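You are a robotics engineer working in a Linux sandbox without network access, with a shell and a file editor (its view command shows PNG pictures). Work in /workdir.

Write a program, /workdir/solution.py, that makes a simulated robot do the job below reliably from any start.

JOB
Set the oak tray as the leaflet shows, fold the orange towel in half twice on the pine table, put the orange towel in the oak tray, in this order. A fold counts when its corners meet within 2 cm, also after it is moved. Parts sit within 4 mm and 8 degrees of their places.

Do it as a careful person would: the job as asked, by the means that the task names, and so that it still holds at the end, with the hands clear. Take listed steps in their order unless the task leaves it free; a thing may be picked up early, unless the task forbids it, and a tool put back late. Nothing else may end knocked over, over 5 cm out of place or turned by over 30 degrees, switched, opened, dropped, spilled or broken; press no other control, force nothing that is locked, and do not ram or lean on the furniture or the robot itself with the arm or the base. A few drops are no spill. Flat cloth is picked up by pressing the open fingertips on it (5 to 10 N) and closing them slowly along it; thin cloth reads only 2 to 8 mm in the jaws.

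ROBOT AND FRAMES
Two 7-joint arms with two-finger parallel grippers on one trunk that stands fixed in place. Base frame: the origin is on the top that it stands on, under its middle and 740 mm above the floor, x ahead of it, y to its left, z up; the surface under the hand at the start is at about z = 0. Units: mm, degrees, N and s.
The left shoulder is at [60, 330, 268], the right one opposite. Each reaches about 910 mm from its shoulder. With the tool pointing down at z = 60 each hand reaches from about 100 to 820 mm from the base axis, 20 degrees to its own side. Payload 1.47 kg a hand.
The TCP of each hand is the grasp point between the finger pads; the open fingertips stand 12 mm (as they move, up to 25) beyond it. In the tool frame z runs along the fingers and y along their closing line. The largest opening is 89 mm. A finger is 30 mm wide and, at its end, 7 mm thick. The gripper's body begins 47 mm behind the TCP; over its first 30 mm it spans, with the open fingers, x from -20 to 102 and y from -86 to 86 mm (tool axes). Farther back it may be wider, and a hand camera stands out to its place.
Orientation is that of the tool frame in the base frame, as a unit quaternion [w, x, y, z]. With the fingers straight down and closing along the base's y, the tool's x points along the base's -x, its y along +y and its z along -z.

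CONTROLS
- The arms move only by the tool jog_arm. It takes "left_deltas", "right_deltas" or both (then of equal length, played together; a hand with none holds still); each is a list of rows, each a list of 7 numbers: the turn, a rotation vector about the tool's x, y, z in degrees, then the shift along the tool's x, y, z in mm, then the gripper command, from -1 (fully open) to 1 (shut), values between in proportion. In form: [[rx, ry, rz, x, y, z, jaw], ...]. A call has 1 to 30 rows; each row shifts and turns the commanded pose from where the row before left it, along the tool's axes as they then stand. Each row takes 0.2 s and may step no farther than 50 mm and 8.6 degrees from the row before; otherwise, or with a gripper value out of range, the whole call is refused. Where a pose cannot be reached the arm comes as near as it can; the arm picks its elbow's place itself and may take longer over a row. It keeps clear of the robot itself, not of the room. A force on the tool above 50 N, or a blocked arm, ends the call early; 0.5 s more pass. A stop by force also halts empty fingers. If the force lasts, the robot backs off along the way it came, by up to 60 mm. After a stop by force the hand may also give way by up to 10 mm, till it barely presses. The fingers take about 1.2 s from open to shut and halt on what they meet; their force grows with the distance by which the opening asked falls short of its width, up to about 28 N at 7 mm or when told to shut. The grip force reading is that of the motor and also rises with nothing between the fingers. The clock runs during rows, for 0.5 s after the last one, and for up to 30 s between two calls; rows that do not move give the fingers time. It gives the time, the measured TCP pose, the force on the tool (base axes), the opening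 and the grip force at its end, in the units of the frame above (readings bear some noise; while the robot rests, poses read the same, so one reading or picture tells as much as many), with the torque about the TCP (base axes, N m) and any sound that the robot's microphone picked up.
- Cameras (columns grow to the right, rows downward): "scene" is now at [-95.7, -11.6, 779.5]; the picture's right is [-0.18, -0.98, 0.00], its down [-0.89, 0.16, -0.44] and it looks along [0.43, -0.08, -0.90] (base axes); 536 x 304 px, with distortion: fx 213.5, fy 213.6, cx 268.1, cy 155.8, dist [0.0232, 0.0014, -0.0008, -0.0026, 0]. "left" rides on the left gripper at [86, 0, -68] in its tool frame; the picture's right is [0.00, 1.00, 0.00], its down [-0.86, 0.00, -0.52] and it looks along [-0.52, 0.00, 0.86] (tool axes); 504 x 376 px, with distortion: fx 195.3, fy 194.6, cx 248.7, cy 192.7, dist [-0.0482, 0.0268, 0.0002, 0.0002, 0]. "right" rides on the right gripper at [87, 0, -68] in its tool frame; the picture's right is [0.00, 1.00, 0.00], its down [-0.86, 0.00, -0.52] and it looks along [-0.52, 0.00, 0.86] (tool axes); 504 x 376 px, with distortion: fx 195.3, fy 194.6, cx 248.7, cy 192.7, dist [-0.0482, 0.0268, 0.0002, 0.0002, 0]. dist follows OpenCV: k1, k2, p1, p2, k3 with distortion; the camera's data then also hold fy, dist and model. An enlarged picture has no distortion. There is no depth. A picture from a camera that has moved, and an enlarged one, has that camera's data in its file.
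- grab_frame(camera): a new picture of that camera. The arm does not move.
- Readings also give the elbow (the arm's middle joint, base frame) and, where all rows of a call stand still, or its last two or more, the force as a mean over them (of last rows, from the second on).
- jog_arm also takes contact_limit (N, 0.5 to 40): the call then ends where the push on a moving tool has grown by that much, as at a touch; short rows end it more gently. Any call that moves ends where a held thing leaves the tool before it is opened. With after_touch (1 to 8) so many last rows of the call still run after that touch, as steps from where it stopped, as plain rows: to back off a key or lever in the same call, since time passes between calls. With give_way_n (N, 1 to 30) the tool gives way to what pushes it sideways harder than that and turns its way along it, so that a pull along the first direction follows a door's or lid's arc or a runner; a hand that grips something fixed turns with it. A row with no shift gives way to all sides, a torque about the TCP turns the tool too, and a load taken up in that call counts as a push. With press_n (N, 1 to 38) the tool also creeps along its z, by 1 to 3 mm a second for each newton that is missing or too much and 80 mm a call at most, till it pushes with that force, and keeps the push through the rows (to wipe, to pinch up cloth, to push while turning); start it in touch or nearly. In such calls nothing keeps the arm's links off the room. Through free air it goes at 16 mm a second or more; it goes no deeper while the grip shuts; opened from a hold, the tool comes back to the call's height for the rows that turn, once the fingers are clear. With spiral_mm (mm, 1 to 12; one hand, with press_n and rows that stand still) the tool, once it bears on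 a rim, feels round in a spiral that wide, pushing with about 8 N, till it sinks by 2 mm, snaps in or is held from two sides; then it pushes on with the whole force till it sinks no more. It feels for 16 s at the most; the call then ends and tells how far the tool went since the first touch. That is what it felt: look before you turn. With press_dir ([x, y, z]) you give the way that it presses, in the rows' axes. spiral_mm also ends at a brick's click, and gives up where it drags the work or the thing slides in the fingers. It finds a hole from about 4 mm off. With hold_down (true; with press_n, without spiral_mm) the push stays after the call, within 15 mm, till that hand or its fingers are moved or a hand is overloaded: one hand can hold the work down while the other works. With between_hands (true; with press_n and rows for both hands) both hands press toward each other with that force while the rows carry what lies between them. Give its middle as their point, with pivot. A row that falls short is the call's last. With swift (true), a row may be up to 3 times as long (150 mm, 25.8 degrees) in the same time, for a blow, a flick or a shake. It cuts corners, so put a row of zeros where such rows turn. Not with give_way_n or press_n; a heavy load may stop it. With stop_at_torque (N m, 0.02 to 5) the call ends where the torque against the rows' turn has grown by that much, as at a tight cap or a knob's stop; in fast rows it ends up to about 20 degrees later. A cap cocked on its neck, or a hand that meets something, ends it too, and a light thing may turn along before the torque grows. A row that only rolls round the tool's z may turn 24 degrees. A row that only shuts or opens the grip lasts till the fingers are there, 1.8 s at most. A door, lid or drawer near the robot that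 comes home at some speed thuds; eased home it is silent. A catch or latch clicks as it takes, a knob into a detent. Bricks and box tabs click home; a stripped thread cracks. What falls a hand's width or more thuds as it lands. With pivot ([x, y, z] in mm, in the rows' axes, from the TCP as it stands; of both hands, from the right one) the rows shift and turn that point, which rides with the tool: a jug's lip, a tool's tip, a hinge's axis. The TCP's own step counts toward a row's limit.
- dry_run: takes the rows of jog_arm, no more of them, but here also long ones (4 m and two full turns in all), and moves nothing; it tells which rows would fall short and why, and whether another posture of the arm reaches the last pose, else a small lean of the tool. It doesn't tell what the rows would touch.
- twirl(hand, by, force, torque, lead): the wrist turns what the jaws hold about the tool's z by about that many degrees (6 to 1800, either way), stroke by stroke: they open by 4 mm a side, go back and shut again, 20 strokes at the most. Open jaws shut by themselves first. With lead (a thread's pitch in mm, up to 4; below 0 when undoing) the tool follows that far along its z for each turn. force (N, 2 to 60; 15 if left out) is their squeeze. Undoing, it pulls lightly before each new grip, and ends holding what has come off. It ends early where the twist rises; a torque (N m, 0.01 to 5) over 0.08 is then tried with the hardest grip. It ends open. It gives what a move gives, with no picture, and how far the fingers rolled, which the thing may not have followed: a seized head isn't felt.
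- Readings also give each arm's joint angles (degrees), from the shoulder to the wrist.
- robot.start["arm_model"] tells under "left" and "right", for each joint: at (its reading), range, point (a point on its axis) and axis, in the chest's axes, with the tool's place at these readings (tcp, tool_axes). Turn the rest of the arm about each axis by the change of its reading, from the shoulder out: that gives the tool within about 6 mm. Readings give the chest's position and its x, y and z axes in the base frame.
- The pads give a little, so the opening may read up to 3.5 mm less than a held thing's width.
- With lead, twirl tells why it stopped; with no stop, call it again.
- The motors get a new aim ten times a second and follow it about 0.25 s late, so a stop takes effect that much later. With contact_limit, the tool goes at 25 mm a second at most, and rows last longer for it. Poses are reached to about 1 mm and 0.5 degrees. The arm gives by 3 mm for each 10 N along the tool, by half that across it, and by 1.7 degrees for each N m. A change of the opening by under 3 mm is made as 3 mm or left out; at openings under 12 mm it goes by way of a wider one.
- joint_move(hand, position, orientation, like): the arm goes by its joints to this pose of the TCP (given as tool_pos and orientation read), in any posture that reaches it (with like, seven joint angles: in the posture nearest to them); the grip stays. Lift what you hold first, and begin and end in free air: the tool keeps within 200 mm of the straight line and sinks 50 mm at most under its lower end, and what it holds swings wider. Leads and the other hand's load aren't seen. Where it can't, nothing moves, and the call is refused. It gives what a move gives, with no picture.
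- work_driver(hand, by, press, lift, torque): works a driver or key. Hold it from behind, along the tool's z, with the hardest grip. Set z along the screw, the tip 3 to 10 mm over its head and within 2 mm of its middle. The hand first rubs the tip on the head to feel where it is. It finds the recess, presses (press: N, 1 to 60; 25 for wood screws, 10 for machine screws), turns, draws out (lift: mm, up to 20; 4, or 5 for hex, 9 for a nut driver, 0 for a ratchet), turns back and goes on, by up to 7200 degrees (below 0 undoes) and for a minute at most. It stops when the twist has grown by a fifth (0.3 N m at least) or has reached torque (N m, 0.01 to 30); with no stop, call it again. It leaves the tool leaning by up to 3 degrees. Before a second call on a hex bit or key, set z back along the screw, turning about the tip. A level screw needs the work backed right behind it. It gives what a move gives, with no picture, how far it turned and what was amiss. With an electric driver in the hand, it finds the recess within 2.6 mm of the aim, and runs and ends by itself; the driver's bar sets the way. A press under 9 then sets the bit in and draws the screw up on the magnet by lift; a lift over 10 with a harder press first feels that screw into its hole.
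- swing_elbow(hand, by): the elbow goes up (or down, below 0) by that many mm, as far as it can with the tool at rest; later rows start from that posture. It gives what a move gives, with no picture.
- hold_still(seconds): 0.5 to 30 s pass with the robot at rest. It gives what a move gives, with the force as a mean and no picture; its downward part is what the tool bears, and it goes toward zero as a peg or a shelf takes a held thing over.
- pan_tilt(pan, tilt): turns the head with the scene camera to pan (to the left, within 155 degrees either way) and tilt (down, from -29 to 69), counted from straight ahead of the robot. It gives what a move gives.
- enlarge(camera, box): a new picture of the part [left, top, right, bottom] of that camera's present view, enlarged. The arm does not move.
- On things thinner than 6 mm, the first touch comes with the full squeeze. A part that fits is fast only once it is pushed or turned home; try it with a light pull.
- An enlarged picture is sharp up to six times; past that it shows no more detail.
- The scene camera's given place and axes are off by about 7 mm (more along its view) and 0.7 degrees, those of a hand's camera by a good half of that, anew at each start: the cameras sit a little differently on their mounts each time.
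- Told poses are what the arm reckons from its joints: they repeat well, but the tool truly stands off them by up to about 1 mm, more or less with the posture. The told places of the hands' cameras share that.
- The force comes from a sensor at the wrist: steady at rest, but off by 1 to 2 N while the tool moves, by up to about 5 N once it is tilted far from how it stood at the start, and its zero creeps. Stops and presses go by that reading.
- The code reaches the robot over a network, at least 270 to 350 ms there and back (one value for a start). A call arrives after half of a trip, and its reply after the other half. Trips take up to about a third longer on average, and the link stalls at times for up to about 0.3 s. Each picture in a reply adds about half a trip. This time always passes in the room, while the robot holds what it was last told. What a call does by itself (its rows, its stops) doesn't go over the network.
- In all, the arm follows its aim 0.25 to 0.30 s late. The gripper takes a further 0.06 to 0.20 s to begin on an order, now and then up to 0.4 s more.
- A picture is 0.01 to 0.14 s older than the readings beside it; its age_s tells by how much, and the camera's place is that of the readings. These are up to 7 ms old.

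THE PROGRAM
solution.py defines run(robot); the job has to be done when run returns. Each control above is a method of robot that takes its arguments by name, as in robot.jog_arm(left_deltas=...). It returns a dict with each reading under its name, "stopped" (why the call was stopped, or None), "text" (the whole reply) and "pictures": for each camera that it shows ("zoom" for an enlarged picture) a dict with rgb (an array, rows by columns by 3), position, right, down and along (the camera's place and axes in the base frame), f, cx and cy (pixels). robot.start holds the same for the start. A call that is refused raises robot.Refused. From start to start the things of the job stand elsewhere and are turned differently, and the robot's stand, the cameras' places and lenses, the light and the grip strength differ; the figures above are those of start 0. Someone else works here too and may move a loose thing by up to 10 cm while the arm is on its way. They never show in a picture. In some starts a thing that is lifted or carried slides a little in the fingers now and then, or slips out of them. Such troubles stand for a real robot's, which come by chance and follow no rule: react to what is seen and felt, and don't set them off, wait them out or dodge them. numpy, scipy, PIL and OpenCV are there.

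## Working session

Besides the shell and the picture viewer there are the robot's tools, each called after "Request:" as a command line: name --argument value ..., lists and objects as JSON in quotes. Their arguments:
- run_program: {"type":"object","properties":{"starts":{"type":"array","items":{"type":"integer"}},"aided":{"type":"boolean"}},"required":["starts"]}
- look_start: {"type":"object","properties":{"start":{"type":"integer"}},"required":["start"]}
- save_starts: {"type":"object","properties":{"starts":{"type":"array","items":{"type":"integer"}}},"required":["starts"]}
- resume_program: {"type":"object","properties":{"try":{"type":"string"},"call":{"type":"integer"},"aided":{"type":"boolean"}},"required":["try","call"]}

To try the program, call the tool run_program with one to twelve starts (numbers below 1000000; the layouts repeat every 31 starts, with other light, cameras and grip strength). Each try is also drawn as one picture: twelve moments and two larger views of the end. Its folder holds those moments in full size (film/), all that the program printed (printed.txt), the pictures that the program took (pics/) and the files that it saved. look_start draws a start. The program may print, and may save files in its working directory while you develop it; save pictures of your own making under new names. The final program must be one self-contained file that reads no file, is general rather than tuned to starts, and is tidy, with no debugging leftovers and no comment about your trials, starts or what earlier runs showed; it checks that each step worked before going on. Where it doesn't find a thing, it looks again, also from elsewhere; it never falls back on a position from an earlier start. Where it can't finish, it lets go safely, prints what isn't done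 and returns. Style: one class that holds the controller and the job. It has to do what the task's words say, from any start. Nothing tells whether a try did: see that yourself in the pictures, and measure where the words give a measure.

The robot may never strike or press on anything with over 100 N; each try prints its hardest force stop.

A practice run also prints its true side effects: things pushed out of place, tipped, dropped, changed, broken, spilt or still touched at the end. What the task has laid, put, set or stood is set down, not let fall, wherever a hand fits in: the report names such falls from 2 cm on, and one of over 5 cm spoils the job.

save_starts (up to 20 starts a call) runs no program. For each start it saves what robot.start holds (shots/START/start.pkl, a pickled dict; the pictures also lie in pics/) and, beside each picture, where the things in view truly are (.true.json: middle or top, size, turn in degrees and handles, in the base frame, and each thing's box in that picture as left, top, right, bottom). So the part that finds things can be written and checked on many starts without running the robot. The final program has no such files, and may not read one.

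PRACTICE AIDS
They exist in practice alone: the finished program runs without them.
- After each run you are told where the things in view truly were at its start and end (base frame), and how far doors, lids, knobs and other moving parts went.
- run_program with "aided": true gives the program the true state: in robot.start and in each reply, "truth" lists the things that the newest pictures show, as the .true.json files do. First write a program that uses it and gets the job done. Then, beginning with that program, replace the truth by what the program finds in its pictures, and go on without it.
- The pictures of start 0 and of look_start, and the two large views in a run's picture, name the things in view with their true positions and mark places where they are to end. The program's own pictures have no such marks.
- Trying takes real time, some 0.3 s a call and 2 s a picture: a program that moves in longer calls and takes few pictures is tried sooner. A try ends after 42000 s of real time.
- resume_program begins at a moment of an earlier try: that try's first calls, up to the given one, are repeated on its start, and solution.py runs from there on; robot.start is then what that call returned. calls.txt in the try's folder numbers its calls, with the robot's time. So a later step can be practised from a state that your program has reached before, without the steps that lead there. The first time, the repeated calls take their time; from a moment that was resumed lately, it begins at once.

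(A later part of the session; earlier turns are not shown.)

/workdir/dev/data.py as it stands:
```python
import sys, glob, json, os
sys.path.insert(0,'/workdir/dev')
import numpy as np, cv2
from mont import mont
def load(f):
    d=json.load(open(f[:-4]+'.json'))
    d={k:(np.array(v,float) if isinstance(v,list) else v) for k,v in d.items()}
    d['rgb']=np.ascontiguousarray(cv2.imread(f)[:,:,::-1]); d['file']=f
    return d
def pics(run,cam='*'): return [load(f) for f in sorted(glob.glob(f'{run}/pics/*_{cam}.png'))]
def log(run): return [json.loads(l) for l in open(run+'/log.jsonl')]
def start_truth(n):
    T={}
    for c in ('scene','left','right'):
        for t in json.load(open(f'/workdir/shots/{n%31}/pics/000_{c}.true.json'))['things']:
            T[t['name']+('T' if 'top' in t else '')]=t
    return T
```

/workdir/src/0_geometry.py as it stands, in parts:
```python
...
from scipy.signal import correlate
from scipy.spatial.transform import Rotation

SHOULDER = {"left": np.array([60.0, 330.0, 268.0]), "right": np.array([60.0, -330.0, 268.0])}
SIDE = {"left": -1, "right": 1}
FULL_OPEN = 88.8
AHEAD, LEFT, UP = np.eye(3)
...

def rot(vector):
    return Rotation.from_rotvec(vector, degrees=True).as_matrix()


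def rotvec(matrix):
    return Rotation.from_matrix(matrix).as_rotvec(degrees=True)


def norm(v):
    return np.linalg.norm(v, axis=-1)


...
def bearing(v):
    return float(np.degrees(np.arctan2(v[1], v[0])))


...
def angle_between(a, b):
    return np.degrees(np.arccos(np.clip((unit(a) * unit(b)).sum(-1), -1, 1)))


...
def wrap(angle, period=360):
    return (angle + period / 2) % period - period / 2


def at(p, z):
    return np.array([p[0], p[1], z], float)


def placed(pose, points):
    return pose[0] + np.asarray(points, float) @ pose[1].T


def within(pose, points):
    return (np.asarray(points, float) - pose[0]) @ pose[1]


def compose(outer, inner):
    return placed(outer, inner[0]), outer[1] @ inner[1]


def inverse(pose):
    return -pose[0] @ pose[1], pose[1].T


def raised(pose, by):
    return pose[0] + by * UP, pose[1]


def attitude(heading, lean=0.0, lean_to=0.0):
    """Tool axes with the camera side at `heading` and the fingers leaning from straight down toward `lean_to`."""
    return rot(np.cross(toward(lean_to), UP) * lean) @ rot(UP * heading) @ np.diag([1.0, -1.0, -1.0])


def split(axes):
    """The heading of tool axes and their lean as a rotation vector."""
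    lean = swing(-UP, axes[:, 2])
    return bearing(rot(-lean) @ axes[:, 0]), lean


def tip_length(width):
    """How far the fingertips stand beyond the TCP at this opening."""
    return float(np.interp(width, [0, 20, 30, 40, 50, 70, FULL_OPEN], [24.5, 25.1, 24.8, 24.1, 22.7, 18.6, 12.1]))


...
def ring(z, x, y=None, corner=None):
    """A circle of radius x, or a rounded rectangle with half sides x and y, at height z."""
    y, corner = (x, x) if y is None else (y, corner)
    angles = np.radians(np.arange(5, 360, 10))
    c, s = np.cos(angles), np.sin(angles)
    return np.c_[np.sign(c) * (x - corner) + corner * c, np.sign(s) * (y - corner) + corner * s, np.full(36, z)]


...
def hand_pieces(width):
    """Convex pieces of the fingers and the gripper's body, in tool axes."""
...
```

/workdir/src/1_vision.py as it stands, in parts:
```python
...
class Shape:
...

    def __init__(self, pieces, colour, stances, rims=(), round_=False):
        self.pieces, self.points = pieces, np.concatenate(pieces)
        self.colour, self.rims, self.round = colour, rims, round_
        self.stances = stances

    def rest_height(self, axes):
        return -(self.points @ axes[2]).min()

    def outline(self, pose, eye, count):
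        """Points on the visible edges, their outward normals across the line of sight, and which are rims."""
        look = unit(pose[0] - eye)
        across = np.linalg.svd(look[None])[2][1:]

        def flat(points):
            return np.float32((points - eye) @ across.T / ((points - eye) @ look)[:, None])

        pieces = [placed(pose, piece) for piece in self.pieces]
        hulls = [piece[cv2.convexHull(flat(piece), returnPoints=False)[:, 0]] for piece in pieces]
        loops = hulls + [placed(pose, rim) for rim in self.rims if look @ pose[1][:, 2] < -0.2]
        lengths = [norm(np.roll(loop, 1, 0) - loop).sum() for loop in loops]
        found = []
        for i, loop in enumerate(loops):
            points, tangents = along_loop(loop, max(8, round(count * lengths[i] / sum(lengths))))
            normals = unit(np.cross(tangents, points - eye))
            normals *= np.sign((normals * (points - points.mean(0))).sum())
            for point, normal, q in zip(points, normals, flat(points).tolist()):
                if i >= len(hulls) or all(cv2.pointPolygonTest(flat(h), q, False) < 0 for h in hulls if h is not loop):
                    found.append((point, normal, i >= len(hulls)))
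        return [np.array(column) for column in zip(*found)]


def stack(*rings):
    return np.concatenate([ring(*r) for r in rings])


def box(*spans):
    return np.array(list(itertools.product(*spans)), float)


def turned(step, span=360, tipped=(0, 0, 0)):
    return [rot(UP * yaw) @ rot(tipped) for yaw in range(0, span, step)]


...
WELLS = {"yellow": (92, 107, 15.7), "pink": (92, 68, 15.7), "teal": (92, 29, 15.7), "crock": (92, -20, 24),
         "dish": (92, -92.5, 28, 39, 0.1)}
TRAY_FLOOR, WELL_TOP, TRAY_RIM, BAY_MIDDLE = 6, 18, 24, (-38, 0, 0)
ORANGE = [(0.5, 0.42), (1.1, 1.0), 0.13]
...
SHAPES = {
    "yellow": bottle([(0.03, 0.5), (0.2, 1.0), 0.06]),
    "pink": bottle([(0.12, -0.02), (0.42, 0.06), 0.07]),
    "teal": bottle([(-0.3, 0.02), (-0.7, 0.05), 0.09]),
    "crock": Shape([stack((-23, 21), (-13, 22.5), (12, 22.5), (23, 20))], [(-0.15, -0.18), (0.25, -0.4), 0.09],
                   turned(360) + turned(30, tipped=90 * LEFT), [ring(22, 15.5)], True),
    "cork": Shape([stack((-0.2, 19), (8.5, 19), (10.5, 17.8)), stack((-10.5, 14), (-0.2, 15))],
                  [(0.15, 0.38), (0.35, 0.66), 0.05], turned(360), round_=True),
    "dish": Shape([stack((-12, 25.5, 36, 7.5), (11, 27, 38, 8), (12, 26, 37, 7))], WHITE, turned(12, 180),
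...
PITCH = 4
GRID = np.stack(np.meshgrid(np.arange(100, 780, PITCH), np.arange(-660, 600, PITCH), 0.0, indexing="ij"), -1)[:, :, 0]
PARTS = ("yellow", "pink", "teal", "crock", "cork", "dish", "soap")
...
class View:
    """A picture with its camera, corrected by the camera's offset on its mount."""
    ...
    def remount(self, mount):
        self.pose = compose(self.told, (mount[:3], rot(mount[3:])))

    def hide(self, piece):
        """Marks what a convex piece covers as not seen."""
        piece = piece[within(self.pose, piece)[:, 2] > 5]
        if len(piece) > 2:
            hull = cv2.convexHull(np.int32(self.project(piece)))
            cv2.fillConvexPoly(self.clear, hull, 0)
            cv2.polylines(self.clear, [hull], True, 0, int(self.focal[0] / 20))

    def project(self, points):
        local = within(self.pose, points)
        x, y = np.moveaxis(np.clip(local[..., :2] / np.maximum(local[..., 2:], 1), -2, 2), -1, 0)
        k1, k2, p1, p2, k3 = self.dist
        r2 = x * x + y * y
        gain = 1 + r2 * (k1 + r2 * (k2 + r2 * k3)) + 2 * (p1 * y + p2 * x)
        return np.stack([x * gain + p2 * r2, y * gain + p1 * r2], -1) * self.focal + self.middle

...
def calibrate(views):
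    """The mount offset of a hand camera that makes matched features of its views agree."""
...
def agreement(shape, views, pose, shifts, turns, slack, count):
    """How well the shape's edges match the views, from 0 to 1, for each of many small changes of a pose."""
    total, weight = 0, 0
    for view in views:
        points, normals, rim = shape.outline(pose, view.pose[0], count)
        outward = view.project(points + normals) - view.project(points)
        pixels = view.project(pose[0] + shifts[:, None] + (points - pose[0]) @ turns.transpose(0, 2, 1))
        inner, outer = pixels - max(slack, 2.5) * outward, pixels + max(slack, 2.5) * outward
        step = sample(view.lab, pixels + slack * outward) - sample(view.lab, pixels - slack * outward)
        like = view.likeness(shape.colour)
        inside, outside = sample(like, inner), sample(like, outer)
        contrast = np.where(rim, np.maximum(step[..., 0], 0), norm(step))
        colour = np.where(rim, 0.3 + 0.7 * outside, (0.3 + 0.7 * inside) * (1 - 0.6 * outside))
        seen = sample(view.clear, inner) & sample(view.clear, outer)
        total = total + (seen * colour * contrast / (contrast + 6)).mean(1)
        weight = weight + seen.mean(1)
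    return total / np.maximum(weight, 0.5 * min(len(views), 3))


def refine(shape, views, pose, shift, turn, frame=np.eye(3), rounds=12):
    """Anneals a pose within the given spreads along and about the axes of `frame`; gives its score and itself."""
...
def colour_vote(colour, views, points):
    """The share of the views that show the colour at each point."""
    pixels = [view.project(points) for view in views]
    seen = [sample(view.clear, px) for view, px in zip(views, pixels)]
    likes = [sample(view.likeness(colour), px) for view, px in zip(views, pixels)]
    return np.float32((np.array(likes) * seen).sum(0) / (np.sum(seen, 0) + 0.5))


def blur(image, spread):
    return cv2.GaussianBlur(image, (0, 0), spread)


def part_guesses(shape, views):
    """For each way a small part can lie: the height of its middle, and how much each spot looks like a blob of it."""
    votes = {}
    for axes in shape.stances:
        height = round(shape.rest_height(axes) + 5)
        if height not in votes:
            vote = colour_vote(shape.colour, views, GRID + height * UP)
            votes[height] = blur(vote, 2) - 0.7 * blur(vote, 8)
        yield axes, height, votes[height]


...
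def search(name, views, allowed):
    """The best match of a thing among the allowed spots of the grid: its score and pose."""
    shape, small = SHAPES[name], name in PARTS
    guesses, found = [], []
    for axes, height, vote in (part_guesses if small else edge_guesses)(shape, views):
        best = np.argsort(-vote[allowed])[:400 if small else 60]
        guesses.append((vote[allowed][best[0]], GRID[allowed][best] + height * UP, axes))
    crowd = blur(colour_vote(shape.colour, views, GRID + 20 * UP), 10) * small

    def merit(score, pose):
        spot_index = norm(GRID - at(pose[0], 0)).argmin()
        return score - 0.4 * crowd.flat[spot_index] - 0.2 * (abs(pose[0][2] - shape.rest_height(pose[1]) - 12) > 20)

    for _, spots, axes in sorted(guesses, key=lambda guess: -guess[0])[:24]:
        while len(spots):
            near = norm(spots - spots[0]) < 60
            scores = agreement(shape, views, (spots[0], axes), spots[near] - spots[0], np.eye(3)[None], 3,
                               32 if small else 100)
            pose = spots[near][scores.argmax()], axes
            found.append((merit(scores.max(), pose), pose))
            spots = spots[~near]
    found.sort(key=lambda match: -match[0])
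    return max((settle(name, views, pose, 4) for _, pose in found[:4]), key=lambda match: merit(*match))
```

```bash
cd /workdir && python3 - <<'EOF'
s=open('src/1_vision.py').read()
s=s.replace('''    guesses, found = [], []
    for axes, height, vote in (part_guesses if small else edge_guesses)(shape, views):
        best = np.argsort(-vote[allowed])[:400 if small else 60]
        guesses.append((vote[allowed][best[0]], GRID[allowed][best] + height * UP, axes))
    crowd = blur(colour_vote(shape.colour, views, GRID + 20 * UP), 10) * small

    def merit(score, pose):
        spot_index = norm(GRID - at(pose[0], 0)).argmin()
        return score - 0.4 * crowd.flat[spot_index] - 0.2 * (abs(pose[0][2] - shape.rest_height(pose[1]) - 12) > 20)
''','''    too_large = expanse(shape.colour, views) * small
    guesses, found = [], []
    for axes, height, vote in (part_guesses if small else edge_guesses)(shape, views):
        vote = (vote * (1 - 0.7 * too_large))[allowed]
        best = np.argsort(-vote)[:400 if small else 60]
        guesses.append((vote[best[0]], GRID[allowed][best] + height * UP, axes))

    def merit(score, pose):
        afloat = abs(pose[0][2] - shape.rest_height(pose[1]) - 25) > 33
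        return score - 0.2 * afloat - 0.2 * too_large.flat[norm(GRID - at(pose[0], 0)).argmin()]
''')
s=s.replace('''def part_guesses(''','''def expanse(colour, views):
    """The spots of the grid in or beside a patch of the colour that is larger than any of the parts."""
    _, labels, stats, _ = cv2.connectedComponentsWithStats(np.uint8(colour_vote(colour, views, GRID + 20 * UP) > 0.45))
    return cv2.dilate(np.uint8((stats[labels, cv2.CC_STAT_AREA] * PITCH ** 2 > 9000) & (labels > 0)), None, iterations=4)


def part_guesses(''')
# rim polarity
s=s.replace("rims=(), round_=False):","rims=(), round_=False, hollow=True):").replace("        self.stances = stances\n","        self.stances, self.hollow = stances, hollow\n")
s=s.replace("np.maximum(step[..., 0], 0)","np.maximum(step[..., 0] * (1 if shape.hollow else -1), 0)")
s=s.replace("0.05], turned(360), round_=True),","0.05], turned(360), [ring(10, 18)], round_=True, hollow=False),").replace("[ring(22, 15.5)], True)","[ring(22, 15.5)], round_=True)")
s=s.replace('''    def outline(self''','''    def distance(self, pose, points):
        """How far points are from the thing's bounding cylinder or box; below zero inside."""
        low, high = self.points.min(0), self.points.max(0)
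        local = within(pose, points) - (low + high) / 2
        beyond = abs(local) - (high - low) / 2
        if self.round:
            beyond = np.stack([norm(local[..., :2]) - high[0], beyond[..., 2]], -1)
        return norm(np.maximum(beyond, 0)) + np.minimum(beyond.max(-1), 0)

    def outline(self''')
open('src/1_vision.py','w').write(s)
s=open('src/0_geometry.py').read()
s+='''

def hand_cloud(width):
    """Points spread through the fingers, the gripper's body, the camera and the wrist, in tool axes."""
    rest = [((40, 102), (-22, 22), (-47, -95)), ((-42, 42), (-42, 42), (-105, -200))]
    pieces = hand_pieces(width) + [np.array(list(itertools.product(*spans))) for spans in rest]
    return np.concatenate([np.linspace(a, b, 4) for piece in pieces for a, b in itertools.combinations(piece, 2)])
'''
open('src/0_geometry.py','w').write(s)
EOF
cat > src/3_arm.py <<'EOF'


# ---------------------------------------------------------------- arm kinematics

class Arm:
    """One arm's kinematics, worked out for many postures (rows of joint angles) at once."""

    def __init__(self, hand, model):
        self.hand = hand
        self.zero, self.range, self.points, self.axes, self.tcp = (
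            np.array(model[key], float) for key in ("at", "range", "point", "axis", "tcp"))
        self.range[3, 0] = 25  # a straighter elbow is too near its singularity
        self.tool_axes = np.array(model["tool_axes"]).T
        self.leaflet = np.array([[0.0, 0.0, -1e4]])

    def forward(self, postures):
        turn, shift, points, axes = np.eye(3)[None].repeat(len(postures), 0), SHOULDER[self.hand] * UP, [], []
        for point, axis, change in zip(self.points, self.axes, (postures - self.zero).T):
            points.append(turn @ point + shift)
            axes.append(turn @ axis)
            turn = turn @ rot(change[:, None] * axis)
            shift = points[-1] - turn @ point
        return turn @ self.tcp + shift, turn @ self.tool_axes, np.stack(points, 1), np.stack(axes, 1)

    def reach(self, postures, pose, rounds, first_joint=0):
        """The least joint changes toward a pose, as the robot's own controller makes them, and what is left."""
        postures = postures.copy()
        for _ in range(rounds):
            tcp, tool, points, axes = self.forward(postures)
            miss = np.c_[pose[0] - tcp, rotvec(pose[1] @ tool.transpose(0, 2, 1))]
            rates = np.concatenate([np.radians(np.cross(axes, tcp[:, None] - points)), axes], 2)[:, first_joint:]
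            step = (rates @ np.linalg.solve(rates.transpose(0, 2, 1) @ rates + 1e-3 * np.eye(6), miss[..., None]))[..., 0]
            postures[:, first_joint:] += step / np.maximum(1, abs(step).max(1, keepdims=True) / 25)
        return postures, abs(miss).max(1)

    def postures(self, pose):
        out = bearing(pose[0] - SHOULDER[self.hand])
        roll = SIDE[self.hand] * wrap(out - split(pose[1])[0])
        seeds = np.array([[first, second, 0.8 * wrap(SIDE[self.hand] * out - first), 100, fifth, 50, roll - fifth]
                          for first in range(10, 171, 10) for second in (-40, 40) for fifth in (-80, 0, 80)], float)
        found, miss = self.reach(seeds, pose, 16, first_joint=1)
        found = wrap(found[miss < 0.5])
        return found[np.unique(np.round(found / 4), axis=0, return_index=True)[1]]

    def room(self, postures):
        """The least margin to a joint's stop (degrees), the leaflet or the table (mm)."""
        tcp, tool, points, axes = self.forward(postures)
        stops = np.minimum(postures - self.range[:, 0], self.range[:, 1] - postures).min(1)
        along, inward = SIDE[self.hand] * axes[:, 2], SIDE[self.hand] * axes[:, 1]
        sheet = (self.leaflet - points[0, 0]).T
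        a, b, c = along @ sheet, inward @ sheet, np.cross(along, inward) @ sheet
        upper_arm = np.sqrt((a - a.clip(0, 290)) ** 2 + (b - b.clip(0, 85)) ** 2 + c ** 2).min(1) - 62
        links = np.stack([points[:, 3], points[:, [3, 5]].mean(1), points[:, 5], points[:, 6] - 97 * tool[:, :, 2]], 1)
        forearm = norm(links[:, :, None] - self.leaflet).min((1, 2)) - 75
        wrist = norm((tcp - 130 * tool[:, :, 2])[:, None] - self.leaflet).min(1) - 50
        return np.min([stops, upper_arm, forearm, wrist, links[..., 2].min(1) - 140], 0)

    def rehearse(self, postures, poses):
        """The least room on the way through the poses, from each posture."""
        room = np.full(len(postures), 99.0)
        for pose in poses:
            postures, miss = self.reach(postures, pose, 3)
            room = np.minimum(room, np.where(miss > 1, -miss - 20, self.room(postures)))
        return room


def coordinates(hand, pose, roll=0.0):
    """A pose as position, heading and lean, the heading unwound to where the wrist can roll."""
    heading, lean = split(pose[1])
    middle = bearing(pose[0] - SHOULDER[hand]) - SIDE[hand] * roll
    return np.r_[pose[0], middle + wrap(heading - middle), lean]


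def tracks(starts, paths, step, turn):
    """Each hand's path cut into small steps, the hands passing their waypoints together."""
    rows = {hand: [starts[hand]] for hand in paths}
    for goals in zip(*paths.values()):
        ends = {hand: coordinates(hand, goal) for hand, goal in zip(paths, goals)}
        gaps = [ends[hand] - rows[hand][-1] for hand in paths]
        count = int(max(max(norm(gap[:3]) / step, (abs(gap[3]) + norm(gap[4:])) / turn) for gap in gaps)) + 1
        for hand in paths:
            rows[hand] += list(np.linspace(rows[hand][-1], ends[hand], count + 1)[1:])
    return {hand: [(row[:3], rot(row[4:]) @ attitude(row[3])) for row in rows[hand]] for hand in paths}
EOF
cat > src/4_control.py <<'EOF'


# ---------------------------------------------------------------- controller and job

class Setback(Exception):
    """A step did not work; it may be tried again."""


class Job:
    GRIP_HEIGHT = {"yellow": 4, "pink": 4, "teal": 4, "crock": 6, "cork": 7.5, "dish": 9, "soap": 5.5}
    HOLDER = {"cork": "crock", "soap": "dish"}
    SEAT_HEIGHT = {"cork": 23, "soap": 2.5}
    SURVEY = {"left": [(450, 300, 300, -135, 0, 0), (540, 320, 240, -90, 30, -20), (470, 260, 250, -45, 0, 0),
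                       (480, 200, 210, -10, 28, -90), (500, 330, 230, 10, 22, 150), (480, 420, 280, -60, 20, 30),
                       (450, 500, 300, -90, 0, 0)],
              "right": [(450, -260, 300, 135, 0, 0), (580, -250, 240, 90, 30, 0), (520, -240, 230, 45, 0, 0),
                        (430, -270, 230, 0, 22, 180), (450, -110, 230, 0, 0, 0), (430, 80, 220, -15, 25, 110),
                        (520, -20, 230, -60, 0, 0)]}

    def __init__(self, robot):
        self.robot, self.last = robot, robot.start
        self.arms = {hand: Arm(hand, robot.start["arm_model"][hand]) for hand in SIDE}
        self.opening = {hand: FULL_OPEN for hand in SIDE}
        self.mount = {camera: np.zeros(6) for camera in ("scene", *SIDE)}
        self.lens = {hand: View(robot.start["pictures"][hand], np.zeros(6)) for hand in SIDE}
        for hand, lens in self.lens.items():
            lens.pose = compose(inverse(self.pose(hand)), lens.told)
        self.where = {}
        self.cloth = np.zeros((0, 3))

    # ------------------------------------------------------------ moving

    def call(self, name, **arguments):
        reply = getattr(self.robot, name)(**arguments)
        if "left_tool_pos" in reply:
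            self.last = reply
        return reply

    def pose(self, hand):
        w, *vector = self.last[hand + "_orientation"]
        return np.array(self.last[hand + "_tool_pos"], float), Rotation.from_quat([*vector, w]).as_matrix()

    def width(self, hand):
        return self.last[hand + "_width"]

    def here(self, hand):
        return coordinates(hand, self.pose(hand), self.last[hand + "_joint angles"][6])

    def jaw(self, hand):
        return float(1 - 2 * min(self.opening[hand] / FULL_OPEN, 1))

    def plan(self, hand, path, sway=150):
        """The room that the arm has along a path, and the posture to begin it in if the present one won't do."""
        arm, now = self.arms[hand], np.array([self.last[hand + "_joint angles"]], float)
        direct = arm.rehearse(now, tracks({hand: self.here(hand)}, {hand: path}, 50, 12)[hand][1:])[0]
        if direct >= 10:
            return direct, None
        postures = arm.postures(path[0])
        if not len(postures):
            return direct, None
        room = arm.rehearse(postures, tracks({hand: coordinates(hand, path[0])}, {hand: path[1:]}, 50, 12)[hand])
        start, end = self.pose(hand), path[0]
        corners = np.r_[np.concatenate(hand_pieces(self.width(hand))), [[102, 0, -47]]]
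        floor = min(placed(start, corners)[:, 2].min(), placed(end, corners)[:, 2].min(), 120) - 25
        for share in np.linspace(0.1, 0.9, 7):
            between = now + share * (postures - now)
            tcp, tool = arm.forward(between)[:2]
            off = norm(tcp - start[0] - share * (end[0] - start[0]))
            lowest = tcp[:, 2] + (tool[:, 2] @ corners.T).min(1)
            room = np.min([room, arm.room(between) + 4, sway + 10 - off, lowest - floor,
                           tcp[:, 2] - min(start[0][2], end[0][2]) + 45], 0)
        best = np.argmax(np.minimum(room, 16) - abs(postures - now).max(1) / 40)
        return (room[best], postures[best]) if room[best] > direct + 2 else (direct, None)

    def ready(self, hand, path, sway=150):
        """Goes to the start of a path, in a posture from which the arm can follow all of it."""
        posture = self.plan(hand, path, sway)[1]
        if posture is not None:
            *vector, w = Rotation.from_matrix(path[0][1]).as_quat().tolist()
            try:
                self.call("joint_move", hand=hand, position=path[0][0].tolist(), orientation=[w, *vector],
                          like=posture.tolist())
            except self.robot.Refused:
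                pass
        self.move(hand, path[0])

    def follow(self, paths, step=45, **options):
        """Moves the hands through their waypoints. With a contact limit, tells whether something was touched."""
        rows = {}
        for hand, poses in tracks({hand: self.here(hand) for hand in paths}, paths, step, 8).items():
            steps = [compose(inverse(a), b) for a, b in zip(poses, poses[1:])]
            rows[hand + "_deltas"] = [np.r_[rotvec(turn), shift, self.jaw(hand)].tolist() for shift, turn in steps]
        for first in range(0, len(steps), 30):
            reply = self.call("jog_arm", **{key: value[first:first + 30] for key, value in rows.items()}, **options)
            if reply["stopped"] and "contact_limit" in options and "left the tool" not in reply["stopped"]:
                return True
            if reply["stopped"] or "out of reach" in reply["text"]:
                raise Setback(reply["stopped"] or "a pose is out of reach")
        return False

    def move(self, hand, *path, **options):
        return self.follow({hand: path}, **options)

    def grip(self, hands, width):
        """Opens or shuts the jaws. A grip that stalls before it squeezes is eased and shut again."""
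        self.opening.update({hand: width for hand in hands})
        self.call("jog_arm", **{hand + "_deltas": [[0] * 6 + [self.jaw(hand)]] for hand in hands})
        for hand in list(hands) * 2:
            if width == 0 and self.last[hand + "_gripper_force"] < 13:
                eased = 1 - 2 * min((self.width(hand) + 6) / FULL_OPEN, 1)
                self.call("jog_arm", **{hand + "_deltas": [[0] * 6 + [eased], [0] * 6 + [1]]})

    def rise(self, hand, height):
        position, axes = self.pose(hand)
        if position[2] < height - 5:
            self.move(hand, (at(position, height), axes))

    def park(self, hand):
        home = np.array([440.0, -470 * SIDE[hand], 290])
        if norm(self.pose(hand)[0] - home) > 50:
            self.rise(hand, 170)
            self.ready(hand, [(home, attitude(70 * SIDE[hand]))])

    def clearance(self, points, ignore=()):
        """How near points come to the table, the cloths and the other things."""
        gaps = [points[:, 2].min() + 3]
        for name, pose in self.where.items():
            x, y, z = within(pose, points).T
            if name == "leaflet":
                gaps.append(np.maximum(0.877 * (x - 94) + 0.48 * z, abs(y) - 210).min())
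            elif name == "tray":
                outside = np.max([abs(x) - 135, abs(y) - 140, z + 3 - np.where(x > 50, WELL_TOP, TRAY_RIM)], 0)
                in_bay = np.min([88 - abs(x - BAY_MIDDLE[0]), 131 - abs(y), z + 3 - TRAY_FLOOR], 0)
                gaps.append(np.maximum(outside, in_bay).min() + 99 * (name in ignore))
            elif name not in ignore:
                gaps.append(SHAPES[name].distance(pose, points).min())
        if len(self.cloth):
            gaps.append(np.maximum(KDTree(self.cloth[:, :2]).query(points[:, :2])[0], points[:, 2] - 80).min() + 2)
        return min(gaps)

    # ------------------------------------------------------------ looking

    def view_of(self, camera, picture):
        pieces = [placed(self.pose(camera), piece) for piece in hand_pieces(self.width(camera))] if camera in SIDE else []
        return View(picture, self.mount[camera], pieces)

    def look(self, camera):
        return self.view_of(camera, self.call("grab_frame", camera=camera)["pictures"][camera])

    def close_up(self, hand, point, radius):
        lens = self.lens[hand]
        corners = within(self.pose(hand), point) + box((-radius, radius), (-radius, radius), [0]) @ lens.pose[1].T
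        pixels = np.int32(np.clip(lens.project(corners), 0, np.array(lens.clear.shape[::-1]) - 1))
        if np.ptp(pixels, axis=0).min() < 40:
            return self.look(hand)
        reply = self.call("enlarge", camera=hand, box=np.r_[pixels.min(0), pixels.max(0)].tolist())
        return self.view_of(hand, reply["pictures"]["zoom"])

    def survey(self):
        """Looks the table over with both hands, calibrates their cameras and finds everything."""
        views = {hand: [self.look(hand)] for hand in SIDE}
        self.follow({hand: [(at(self.pose(hand)[0] * [0.9, 1, 1], 300), self.pose(hand)[1])] for hand in SIDE})
        for stops in zip(*self.SURVEY.values()):
            self.follow({hand: [(np.array(stop[:3], float), attitude(*stop[3:]))] for hand, stop in zip(SIDE, stops)})
            for hand in SIDE:
                views[hand].append(self.look(hand))
        for hand in SIDE:
            self.mount[hand] = calibrate(views[hand])
            for view in views[hand]:
                view.remount(self.mount[hand])
        views = views["right"][2:] + views["left"][3:5]
        for name in ("leaflet", "tray", "board", *PARTS):
            self.where[name] = search(name, views, self.open_table(name))[1]
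        self.cloth = GRID[expanse(ORANGE, views) > 0]
        sheet = [(94 - z * 145 / 265, y, z) for z, count in ((265, 22), (200, 8), (130, 8), (60, 8))
                 for y in np.linspace(-210, 210, count)]
        for arm in self.arms.values():
            arm.leaflet = placed(self.where["leaflet"], sheet)

    def open_table(self, name):
        if name == "leaflet":
            return GRID[..., 0] < 320
        x, y, _ = np.moveaxis(within(self.where["leaflet"], GRID), -1, 0)
        return ((x > 105) | (abs(y) > 220)) & (GRID[..., 0] > 180)

    def find_again(self, name):
        """Looks the whole table over for a thing that is not where it was."""
        self.park("left")
        self.rise("right", 200)
        views = []
        for stop in self.SURVEY["right"][1:]:
            self.ready("right", [(np.array(stop[:3], float), attitude(*stop[3:]))])
            views.append(self.look("right"))
        self.where[name] = search(name, views, self.open_table(name))[1]

    def inspect(self, name):
        """Measures a thing from two close views, and searches for it if it has gone."""
        small = name in PARTS
        for attempt in range(4):
            middle = self.where[name][0] if small else placed(self.where[name], [60, 0, 0])
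            hand = "right" if norm((middle - SHOULDER["right"])[:2]) < 650 or middle[1] < 0 else "left"
            self.park(other(hand))
            self.rise(hand, 150)
            views, out = [], bearing(middle - SHOULDER[hand])
            for heading in sorted((out / 2 - 40, out / 2 + 40), key=lambda h: abs(h - self.here(hand)[3])):
                axes = attitude(heading + 10 * attempt)
                self.ready(hand, [(at(middle, 150 if small else 200) + (25 if middle[0] < 550 else -20) * axes[:, 0], axes)])
                views.append(self.close_up(hand, middle, 80 if small else 170))
            score, pose = search(name, views, (norm(GRID - at(middle, 0)) < 110) & self.open_table(name))
            if score > (0.4 if small else 0.3):
                self.where[name] = pose
                if not small or norm(pose[0] - middle) < 30:
                    return
            elif attempt:
                self.find_again(name)
        raise Setback(f"the {name} is not to be seen")
EOF
cat > src/5_tray.py <<'EOF'

    # ------------------------------------------------------------ setting the tray

    def seat(self, name):
        """The pose in which a part is to end."""
        if name in self.HOLDER:
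            holder = self.where[self.HOLDER[name]]
            return holder[0] + self.SEAT_HEIGHT[name] * UP, rot(UP * bearing(holder[1][:, 0]))
        height = TRAY_FLOOR + SHAPES[name].rest_height(np.eye(3))
        return compose(self.where["tray"], (at(WELLS[name], height), np.eye(3)))

    def seated(self, name):
        off, turn = compose(inverse(self.seat(name)), self.where[name])
        aligned = SHAPES[name].round or abs(wrap(bearing(turn[:, 0]), 180)) < 6
        return norm(off[:2]) < 3.5 and abs(off[2]) < 4 and aligned

    def holds(self, name, pitches):
        """Ways to take a part: the tool's pose in the part's frame, and the part's width between the fingers."""
        shape, axes = SHAPES[name], self.where[name][1]
        level = bearing(axes[2]) if shape.round else 0
        for yaw, pitch in itertools.product(range(0, 360, 15 if shape.round else 90), pitches):
            tool = attitude(level + yaw) @ rot(LEFT * pitch)
            width = np.ptp(shape.points @ tool[:, 1])
            if width < 65 and abs(axes[2] @ tool[:, 1]) < (0.45 if axes[2, 2] > 0.7 else 0.2):
                yield (self.GRIP_HEIGHT[name] * UP - (tip_length(width) - 6) * tool[:, 2], tool), width

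    def route(self, grasp, target):
        """Over a part, down to it, up over everything, across and down."""
        return [(at(grasp[0] - 50 * grasp[1][:, 2], 160), grasp[1]), (grasp[0] - 50 * grasp[1][:, 2], grasp[1]), grasp,
                (at(grasp[0], 150), grasp[1]), (at(target[0], 150), target[1]), target]

    def choose(self, name, hands, pitches, goals):
        """The hand, hold and goal with the most room for the fingers and the arm at both ends."""
        options = []
        for hold, width in self.holds(name, pitches):
            grasp = compose(self.where[name], hold)
            gap = min(self.clearance(placed(grasp, hand_cloud(w)), [name]) for w in (width, width + 16))
            options.append((min(gap, 10) - abs(wrap(split(grasp[1])[0] - 20)) / 90, gap, hold, width, grasp))
        trials = []
        for merit, gap, hold, width, grasp in sorted(options, key=lambda option: -option[0])[:8]:
            ranked = []
            for rank, goal in enumerate(goals):
                cloud = placed(compose(goal, hold), hand_cloud(width + 12))
                end_gap = self.clearance(cloud, [name, self.HOLDER.get(name, "tray")] if len(goals) < 3 else [name])
                ranked.append((merit + min(end_gap, 10) - rank / 100, min(gap, end_gap), hold, width, grasp, goal))
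            trials += sorted(ranked, key=lambda trial: -trial[0])[:8]
        best = None
        for _, gap, hold, width, grasp, goal in sorted(trials, key=lambda trial: -trial[0]):
            for hand in hands:
                if best is None or min(3 * gap, 8) > best[0]:
                    room = min(self.plan(hand, self.route(grasp, compose(goal, hold)))[0], 3 * gap, 8)
                    if best is None or room > best[0]:
                        best = room, hand, hold, width, goal
        if best is None or best[0] < -15:
            raise Setback(f"there is no room to take the {name}")
        return best[1:]

    def in_hand(self, hand, name, held):
        """How a held part sits in the tool's frame, as the hand's camera sees it."""
        tool = self.pose(hand)
        view = self.close_up(hand, placed(tool, held[0]), 55)
        pose = refine(SHAPES[name], [view], compose(tool, held), [3, 0.5, 3], [0, 7, 0], tool[1], 16)[1]
        return compose(inverse(tool), pose)

    def fetch(self, name, hand, hold, width, goal):
        """Takes a part and brings it over its goal; gives the hold that the hand then has on it."""
        shape = SHAPES[name]
        route = self.route(compose(self.where[name], hold), compose(goal, hold))
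        self.park(other(hand))
        self.opening[hand] = width + 16
        self.ready(hand, route)
        for stage in route[1:3]:
            view = self.close_up(hand, self.where[name][0], 65)
            score, pose = refine(shape, [view], self.where[name], [3, 3, 0], [0, 0, 4])
            if score < 0.35 or norm(pose[0] - self.where[name][0]) > 4:
                raise Setback(f"the {name} has moved")
            if self.move(hand, stage, **({"contact_limit": 5} if stage is route[2] else {})):
                raise Setback(f"the fingers met something on the way to the {name}")
        self.grip([hand], 0)
        if abs(self.width(hand) + 1.5 - width) > 5:
            raise Setback(f"the jaws did not get the {name}")
        self.move(hand, raised(route[2], 12), step=8)
        before = self.in_hand(hand, name, inverse(hold))
        self.move(hand, *route[3:5], raised(route[5], 40), step=30)
        after = self.in_hand(hand, name, before)
        if norm(after[0] - before[0]) < 1.5 and angle_between(after[1][:, 2], before[1][:, 2]) < 4:
            return hold
        return inverse(compose(compose(after, inverse(before)), inverse(hold)))

    def let_go(self, hand, extra=12):
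        self.grip([hand], self.width(hand) + extra)
        position, axes = self.pose(hand)
        self.move(hand, (position - 45 * axes[:, 2], axes), (at(position - 45 * axes[:, 2], 160), axes), step=25)

    def stand_up(self, name):
        """Stands a part upright on a free spot of the table, where the right hand can take it."""
        height = SHAPES[name].rest_height(np.eye(3))
        spots = sorted(box(range(420, 640, 20), range(-200, 200, 20), [5]), key=lambda p: norm(p - [440, 0, 0]))
        room = [min(self.clearance(p + ring(8, 25), [name]), 15) for p in spots]
        goals = [(at(spots[i], height), axes) for i in np.argsort(-np.array(room), kind="stable")[:12:2] for axes in turned(45)]
        pitches = (0,) if self.where[name][1][2, 2] > 0.7 else (-65, -45, -35, 35, 45, 65)
        hand, hold, width, goal = self.choose(name, ("right", "left"), pitches, goals)
        target = compose(goal, self.fetch(name, hand, hold, width, goal))
        self.move(hand, raised(target, 12), step=15)
        self.move(hand, raised(target, -6), contact_limit=3, step=3)
        self.where[name] = goal
        self.let_go(hand, 20)

    def insert(self, name):
        """Takes an upright part and lowers it into its place by touch."""
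        holder = self.HOLDER.get(name, "tray")
        hold = next(self.holds(name, [0]))[0]
        goals = [compose(self.seat(name), (np.zeros(3), axes)) for axes in turned(30 if SHAPES[name].round else 180)]
        hand, hold, width, goal = self.choose(name, ["right"], [0], goals)
        turn = self.seat(name)[1].T @ goal[1]
        hold = self.fetch(name, hand, hold, width, goal)
        view = self.close_up(hand, goal[0], 130 if holder == "tray" else 70)
        view.hide(placed(compose(self.pose(hand), inverse(hold)), SHAPES[name].points))
        score, pose = refine(SHAPES[holder], [view], self.where[holder], [2, 2, 0], [0, 0, 0.5])
        target = compose(compose(self.seat(name), (np.zeros(3), turn)), hold)
        self.move(hand, raised(target, 26 if name == "soap" else 18), step=12)
        self.move(hand, raised(target, -3), contact_limit=3, step=2.5)
        short = self.pose(hand)[0][2] - target[0][2]
        if short > (14 if name == "soap" else 4):
            self.call("jog_arm", **{hand + "_deltas": [[0] * 6 + [1]] * 3}, press_n=6, spiral_mm=4)
        self.where[name] = compose(self.pose(hand), inverse(hold))
        self.let_go(hand)

    def set_part(self, name):
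        for _ in range(8):
            try:
                self.inspect(self.HOLDER.get(name, "tray"))
                self.inspect(name)
                if self.seated(name):
                    return
                if self.where[name][1][2, 2] < 0.7 or norm((self.where[name][0] - SHOULDER["right"])[:2]) > 690:
                    self.stand_up(name)
                else:
                    self.insert(name)
            except Setback as setback:
                print(f"{name}: {setback}")
                for hand in SIDE:
                    if self.opening[hand] == 0:
                        self.let_go(hand)
        raise Setback(f"the {name} is not in its place")

    def set_tray(self):
        for name in PARTS:
            self.set_part(name)
EOF
python3 - <<'EOF'
s=open('/workdir/src/0_geometry.py').read().replace("from scipy.spatial.t","from scipy.spatial import KDTree\nfrom scipy.spatial.t").replace("def rot(vector)",'def other(hand):\n    return "left" if hand == "right" else "right"\n\n\ndef rot(vector)')
open('/workdir/src/0_geometry.py','w').write(s)
EOF
cat > dev/trace.py <<'EOF'


# ---- dev-only tracing
import json, time, pickle, os, traceback
_N={'yellow':'yellow miniature','pink':'pink miniature','teal':'teal miniature','crock':'stoneware crock','cork':'wide cork','dish':'china dish','soap':'olive soap tablet','tray':'oak tray','board':'toiletries board','leaflet':'oak tray leaflet'}
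_S={'job':None,'truth':{},'n':0,'depth':0}
def _f(a):
    if isinstance(a,tuple) and len(a)==2 and getattr(a[1],'shape',0)==(3,3): return f"({_f(a[0])} y{bearing(a[1][:,0]):.0f} t{angle_between(a[1][:,2],UP):.0f})"
    if isinstance(a,np.ndarray): return '['+','.join(_f(x) for x in a)+']' if a.size<13 else '..'
    if isinstance(a,(list,tuple)): return '['+','.join(_f(x) for x in a)+']' if len(a)<8 else '..'
    if isinstance(a,dict): return '{'+','.join(f'{k}:{_f(x)}' for k,x in a.items())+'}'
    if isinstance(a,(float,np.floating)): return ('%.2f'%a if abs(a)<1 else '%.1f'%a if abs(a)<30 else '%.0f'%a).replace('0.','.',abs(a)<1)
    return str(a) if isinstance(a,(str,int,bool,np.bool_,np.integer,type(None))) else '_'
def say(*a):
    with open('say.txt','a') as f: print(f"#{_S['n']}",*map(_f,a),file=f)
def _err(name,pose):
    t=_S['truth'].get(_N[name])
    return t and ('err',(pose[0]-t['centre'])[:2+(name in PARTS)].round(1),'' if SHAPES[name].round else wrap(bearing(pose[1][:,0])-t['yaw'],90),t['tilt'])
def towel(tag=''):
    t=_S['truth'].get('orange towel')
    if t: k=np.array(t['own_corners']); say('TOWEL',tag,k.astype(int),t['lies_open'],'top',int(t['top_z']),'d',[int(norm(k[i]-k[j])) for i,j in ((0,1),(1,2),(2,3),(3,0),(0,2),(1,3))]); return k
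_call=Job.call
def _logged(self,name,**kw):
    _S['job']=self
    try: r=_call(self,name,**kw)
    except self.robot.Refused as e: _S['n']+=1; say('REFUSED',name,str(e)[:200]); raise
    _S['n']+=1
    _S['truth'].update({t['name']:t for t in r.get('truth',[]) if 'top' not in t})
    with open('log.jsonl','a') as f: f.write(json.dumps({'call':name,'n':_S['n'],'camera':kw.get('camera'),'mount':self.mount,**{k:v for k,v in r.items() if k not in ('pictures','text')}},default=lambda a:a.tolist())+'\n')
    extra=[l[:130] for l in r['text'].split('\n') if not l.startswith(('time_s','left_','right_','chest','head pan','taken','hardest','stops so')) and 'joints allow' not in l and 'times; it' not in l and 'as much as was asked' not in l]
    if extra: say('TEXT',name,extra)
    if 'contact_limit' in kw and r['stopped'] or 'press_n' in kw: h='left' if 'left_deltas' in kw else 'right'; say('touch',h[0],str(r[h+'_tool_pos']),r[h+'_force'])
    return r
Job.call=_logged
def _wrap(owner,name,after):
    fn=owner[name] if isinstance(owner,dict) else getattr(owner,name,None)
    if fn is None: return
    def w(*a,**k):
        _S['depth']+=isinstance(owner,dict)
        try: r=fn(*a,**k)
        finally: _S['depth']-=isinstance(owner,dict)
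        if not _S['depth']: after(r,*a)
        return r
    owner.__setitem__(name,w) if isinstance(owner,dict) else setattr(owner,name,w)
_name=lambda sh:[k for k,v in SHAPES.items() if v is sh][0]
def _draw(tag,sh,views,pose):
    v=views[-1]; im=v.rgb[:,:,::-1].copy(); im[v.clear==0]=im[v.clear==0]//4*3+np.uint8([60,0,0])
    for q in v.project(sh.outline(pose,v.pose[0],120)[0]): cv2.circle(im,tuple(int(x) for x in q*16),20,(0,0,255),-1,cv2.LINE_AA,4)
    cv2.imwrite(f"o{_S['n']:03d}_{tag}_{_name(sh)}.jpg",im)
_wrap(globals(),'search',lambda r,n,v,a:(say('search',n,r[0],r[1],*(_err(n,r[1]) or ())),_draw('search',SHAPES[n],v,r[1])))
_wrap(globals(),'refine',lambda r,sh,v,p,*a:(say('refine',_name(sh),r[0],r[1][0]-p[0],angle_between(r[1][1][:,2],p[1][:,2]),*(_err(_name(sh),r[1]) or ())),_draw('refine',sh,v,r[1])))
_wrap(globals(),'calibrate',lambda r,v:say('calib',r))
_wrap(Job,'choose',lambda r,s,n,*a:say('choose',n,r[0],compose(s.where[n],r[1]),r[2],compose(r[3],r[1])))
_wrap(Job,'grip',lambda r,s,hs,w:w==0 and say('grip',*[(h[0],s.width(h),s.last[h+'_gripper_force']) for h in hs]))
_wrap(Job,'seated',lambda r,s,n:say('seated',n,r,compose(inverse(s.seat(n)),s.where[n])))
_ready=Job.ready
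def _r(self,hand,path,sway=150):
    room,p=self.plan(hand,path,sway)
    if room<6: say('TIGHT',hand,room,path[0])
    _ready(self,hand,path,sway)
Job.ready=_r
_init=Setback.__init__
Setback.__init__=lambda self,m:(say('SETBACK',m[:110]),_init(self,m))[1]
def save(j,tag): pickle.dump({k:v for k,v in j.__dict__.items() if k in ('mount','where','opening')},open(f"state_{tag}.pkl",'wb')); say('SAVED',tag)
EOF
cat > dev/mk.sh <<'EOF'
#!/bin/bash
# mk.sh MAIN : dev build = src + trace + main
cd /workdir; cat src/[0-8]*.py dev/trace.py dev/$1.py > solution.py; python3 -m py_compile solution.py
EOF
chmod +x dev/mk.sh; cat > dev/m_tray.py <<'EOF'
def run(robot):
    j = Job(robot); j.survey(); j.set_tray(); j.park('right'); j.park('left'); j.look('scene'); save(j,'tray')
EOF
dev/mk.sh m_tray
```

```text
(no output)
```

Request:
run_program --starts '[74,57]' --aided true

```text
start 74: the program crashed; ended at 28 s after 24 calls; force stops 0; side effects: none; picture: runs/030_start74/film.png
truly, at the start (base frame, mm): oak tray middle [573.0, -149.0, 12.0], turned 89.0 degrees; teal miniature middle [437.0, 41.0, 14.0], turned 88.0 degrees; pink miniature middle [372.0, 213.0, 14.0], turned -1.0 degrees; yellow miniature middle [345.0, 35.0, 44.0], turned 90.0 degrees; stoneware crock middle [345.0, -30.0, 31.0], turned 90.0 degrees; wide cork middle [418.0, 107.0, 11.0], turned -75.0 degrees; china dish middle [311.0, -276.0, 19.0], turned -45.0 degrees; olive soap tablet middle [312.0, -110.0, 19.0], turned -143.0 degrees; orange towel middle [633.0, 265.0, 23.0], its own corners [[617.0, 337.0, 3.0], [528.0, 230.0, 15.0], [718.0, 216.0, 3.0], [637.0, 337.0, 79.0]], 29% lying open; pine table top [340.0, -10.0, 0.0], turned -90.0 degrees; oak tray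 top [572.0, -187.0, 6.0], turned 89.0 degrees; toiletries board middle [345.0, -50.0, 4.0], turned 90.0 degrees; oak tray leaflet middle [168.0, 2.0, 133.0], turned 90.0 degrees; yellow t-shirt middle [606.0, -442.0, 31.0], its own corners (two of the hem, then the upper outer ends) [[574.0, -453.0, 9.0], [600.0, -460.0, 1.0], [664.0, -528.0, 1.0], [579.0, -342.0, 2.0]], the middle of its top edge [649.0, -425.0, 2.0], 22% lying open
truly, at the end (base frame, mm): oak tray middle [573.0, -149.0, 12.0], turned 89.0 degrees; teal miniature middle [437.0, 41.0, 14.0], turned 88.0 degrees; pink miniature middle [372.0, 213.0, 14.0], turned -1.0 degrees; yellow miniature middle [345.0, 35.0, 44.0], turned 90.0 degrees; stoneware crock middle [345.0, -30.0, 31.0], turned 90.0 degrees; wide cork middle [418.0, 107.0, 11.0], turned -75.0 degrees; china dish middle [311.0, -276.0, 19.0], turned -45.0 degrees; olive soap tablet middle [312.0, -110.0, 19.0], turned -143.0 degrees; orange towel middle [633.0, 265.0, 23.0], its own corners [[617.0, 337.0, 3.0], [528.0, 230.0, 15.0], [718.0, 216.0, 3.0], [637.0, 337.0, 79.0]], 29% lying open; pine table top [340.0, -10.0, 0.0], turned -90.0 degrees; oak tray top [572.0, -187.0, 6.0], turned 89.0 degrees; toiletries board middle [345.0, -50.0, 4.0], turned 90.0 degrees; oak tray leaflet middle [168.0, 2.0, 133.0], turned 90.0 degrees
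Traceback (most recent call last):
  File "solution.py", line 948, in run
    j = Job(robot); j.survey(); j.set_tray(); j.park('right'); j.park('left'); j.look('scene'); save(j,'tray')
                    ~~~~~~~~^^
  File "solution.py", line 685, in survey
    self.mount[hand] = calibrate(views[hand])
                       ~~~~~~~~~^^^^^^^^^^^^^
  File "solution.py", line 924, in w
    if not _S['depth']: after(r,*a)
                        ~~~~~^^^^^^
  File "solution.py", line 934, in <lambda>
    _wrap(globals(),'calibrate',lambda r,v:say('calib',r))
                                           ~~~^^^^^^^^^^^
  File "solution.py", line 897, in say
    with open('say.txt','a') as f: print(f"#{_S['n']}",*map(_f,a),file=f)
                                   ~~~~~^^^^^^^^^^^^^^^^^^^^^^^^^^^^^^^^^
  File "solution.py", line 891, in _f
    if isinstance(a,np.ndarray): return '['+','.join(_f(x) for x in a)+']' if a.size<13 else '..'
                                            ~~~~~~~~^^^^^^^^^^^^^^^^^^
  File "solution.py", line 891, in <genexpr>
    if isinstance(a,np.ndarray): return '['+','.join(_f(x) for x in a)+']' if a.size<13 else '..'
                                                     ~~^^^
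  File "solution.py", line 894, in _f
    if isinstance(a,(float,np.floating)): return ('%.2f'%a if abs(a)<1 else '%.1f'%a if abs(a)<30 else '%.0f'%a).replace('0.','.',abs(a)<1)
                                                 ~~~~~~~~~~~~~~~~~~~~~~~~~~~~~~~~~~~~~~~~~~~~~~~~~~~~~~~~~~~~~~~~~~~~~~~^^^^^^^^^^^^^^^^^^^
TypeError: 'numpy.bool' object cannot be interpreted as an integer

start 57: the program crashed; ended at 28 s after 24 calls; force stops 0; side effects: none; picture: runs/030_start57/film.png
truly, at the start (base frame, mm): oak tray middle [572.0, -280.0, 12.0], turned 94.0 degrees; teal miniature middle [345.0, -9.0, 44.0], turned 90.0 degrees; pink miniature middle [334.0, 67.0, 44.0], turned -172.0 degrees; yellow miniature middle [408.0, 4.0, 36.0], turned -87.0 degrees; stoneware crock middle [328.0, -136.0, 31.0], turned -160.0 degrees; wide cork middle [397.0, -72.0, 15.0], turned 176.0 degrees; china dish middle [357.0, -378.0, 19.0], turned 119.0 degrees; olive soap tablet middle [345.0, -264.0, 19.0], turned 90.0 degrees; orange towel middle [610.0, 153.0, 20.0], its own corners [[618.0, 221.0, 3.0], [491.0, 137.0, 12.0], [665.0, 87.0, 3.0], [683.0, 190.0, 4.0]], 31% lying open; pine table top [340.0, -110.0, 0.0], turned -90.0 degrees; oak tray top [575.0, -318.0, 6.0], turned 94.0 degrees; toiletries board middle [345.0, -150.0, 4.0], turned 90.0 degrees; oak tray leaflet middle [175.0, -27.0, 133.0], turned 91.0 degrees
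truly, at the end (base frame, mm): oak tray middle [572.0, -280.0, 12.0], turned 94.0 degrees; teal miniature middle [345.0, -9.0, 44.0], turned 90.0 degrees; pink miniature middle [334.0, 67.0, 44.0], turned -172.0 degrees; yellow miniature middle [408.0, 4.0, 36.0], turned -87.0 degrees; stoneware crock middle [328.0, -136.0, 31.0], turned -160.0 degrees; wide cork middle [397.0, -72.0, 15.0], turned 176.0 degrees; china dish middle [357.0, -378.0, 19.0], turned 119.0 degrees; olive soap tablet middle [345.0, -264.0, 19.0], turned 90.0 degrees; orange towel middle [610.0, 153.0, 20.0], its own corners [[618.0, 221.0, 3.0], [491.0, 137.0, 12.0], [665.0, 87.0, 3.0], [683.0, 190.0, 4.0]], 31% lying open; pine table top [340.0, -110.0, 0.0], turned -90.0 degrees; oak tray top [575.0, -318.0, 6.0], turned 94.0 degrees; toiletries board middle [345.0, -150.0, 4.0], turned 90.0 degrees; oak tray leaflet middle [175.0, -27.0, 133.0], turned 91.0 degrees
Traceback (most recent call last):
  File "solution.py", line 948, in run
    j = Job(robot); j.survey(); j.set_tray(); j.park('right'); j.park('left'); j.look('scene'); save(j,'tray')
                    ~~~~~~~~^^
  File "solution.py", line 685, in survey
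    self.mount[hand] = calibrate(views[hand])
                       ~~~~~~~~~^^^^^^^^^^^^^
  File "solution.py", line 924, in w
    if not _S['depth']: after(r,*a)
                        ~~~~~^^^^^^
  File "solution.py", line 934, in <lambda>
    _wrap(globals(),'calibrate',lambda r,v:say('calib',r))
                                           ~~~^^^^^^^^^^^
  File "solution.py", line 897, in say
    with open('say.txt','a') as f: print(f"#{_S['n']}",*map(_f,a),file=f)
                                   ~~~~~^^^^^^^^^^^^^^^^^^^^^^^^^^^^^^^^^
  File "solution.py", line 891, in _f
    if isinstance(a,np.ndarray): return '['+','.join(_f(x) for x in a)+']' if a.size<13 else '..'
                                            ~~~~~~~~^^^^^^^^^^^^^^^^^^
  File "solution.py", line 891, in <genexpr>
    if isinstance(a,np.ndarray): return '['+','.join(_f(x) for x in a)+']' if a.size<13 else '..'
                                                     ~~^^^
  File "solution.py", line 894, in _f
    if isinstance(a,(float,np.floating)): return ('%.2f'%a if abs(a)<1 else '%.1f'%a if abs(a)<30 else '%.0f'%a).replace('0.','.',abs(a)<1)
                                                 ~~~~~~~~~~~~~~~~~~~~~~~~~~~~~~~~~~~~~~~~~~~~~~~~~~~~~~~~~~~~~~~~~~~~~~~^^^^^^^^^^^^^^^^^^^
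TypeError: 'numpy.bool' object cannot be interpreted as an integer
```

```bash
cd /workdir && ls runs/030_start57 | head -5; cut -c1-150 runs/030_start57/say.txt | head -90
```

```text
calls.txt
film
film.png
log.jsonl
pics
```

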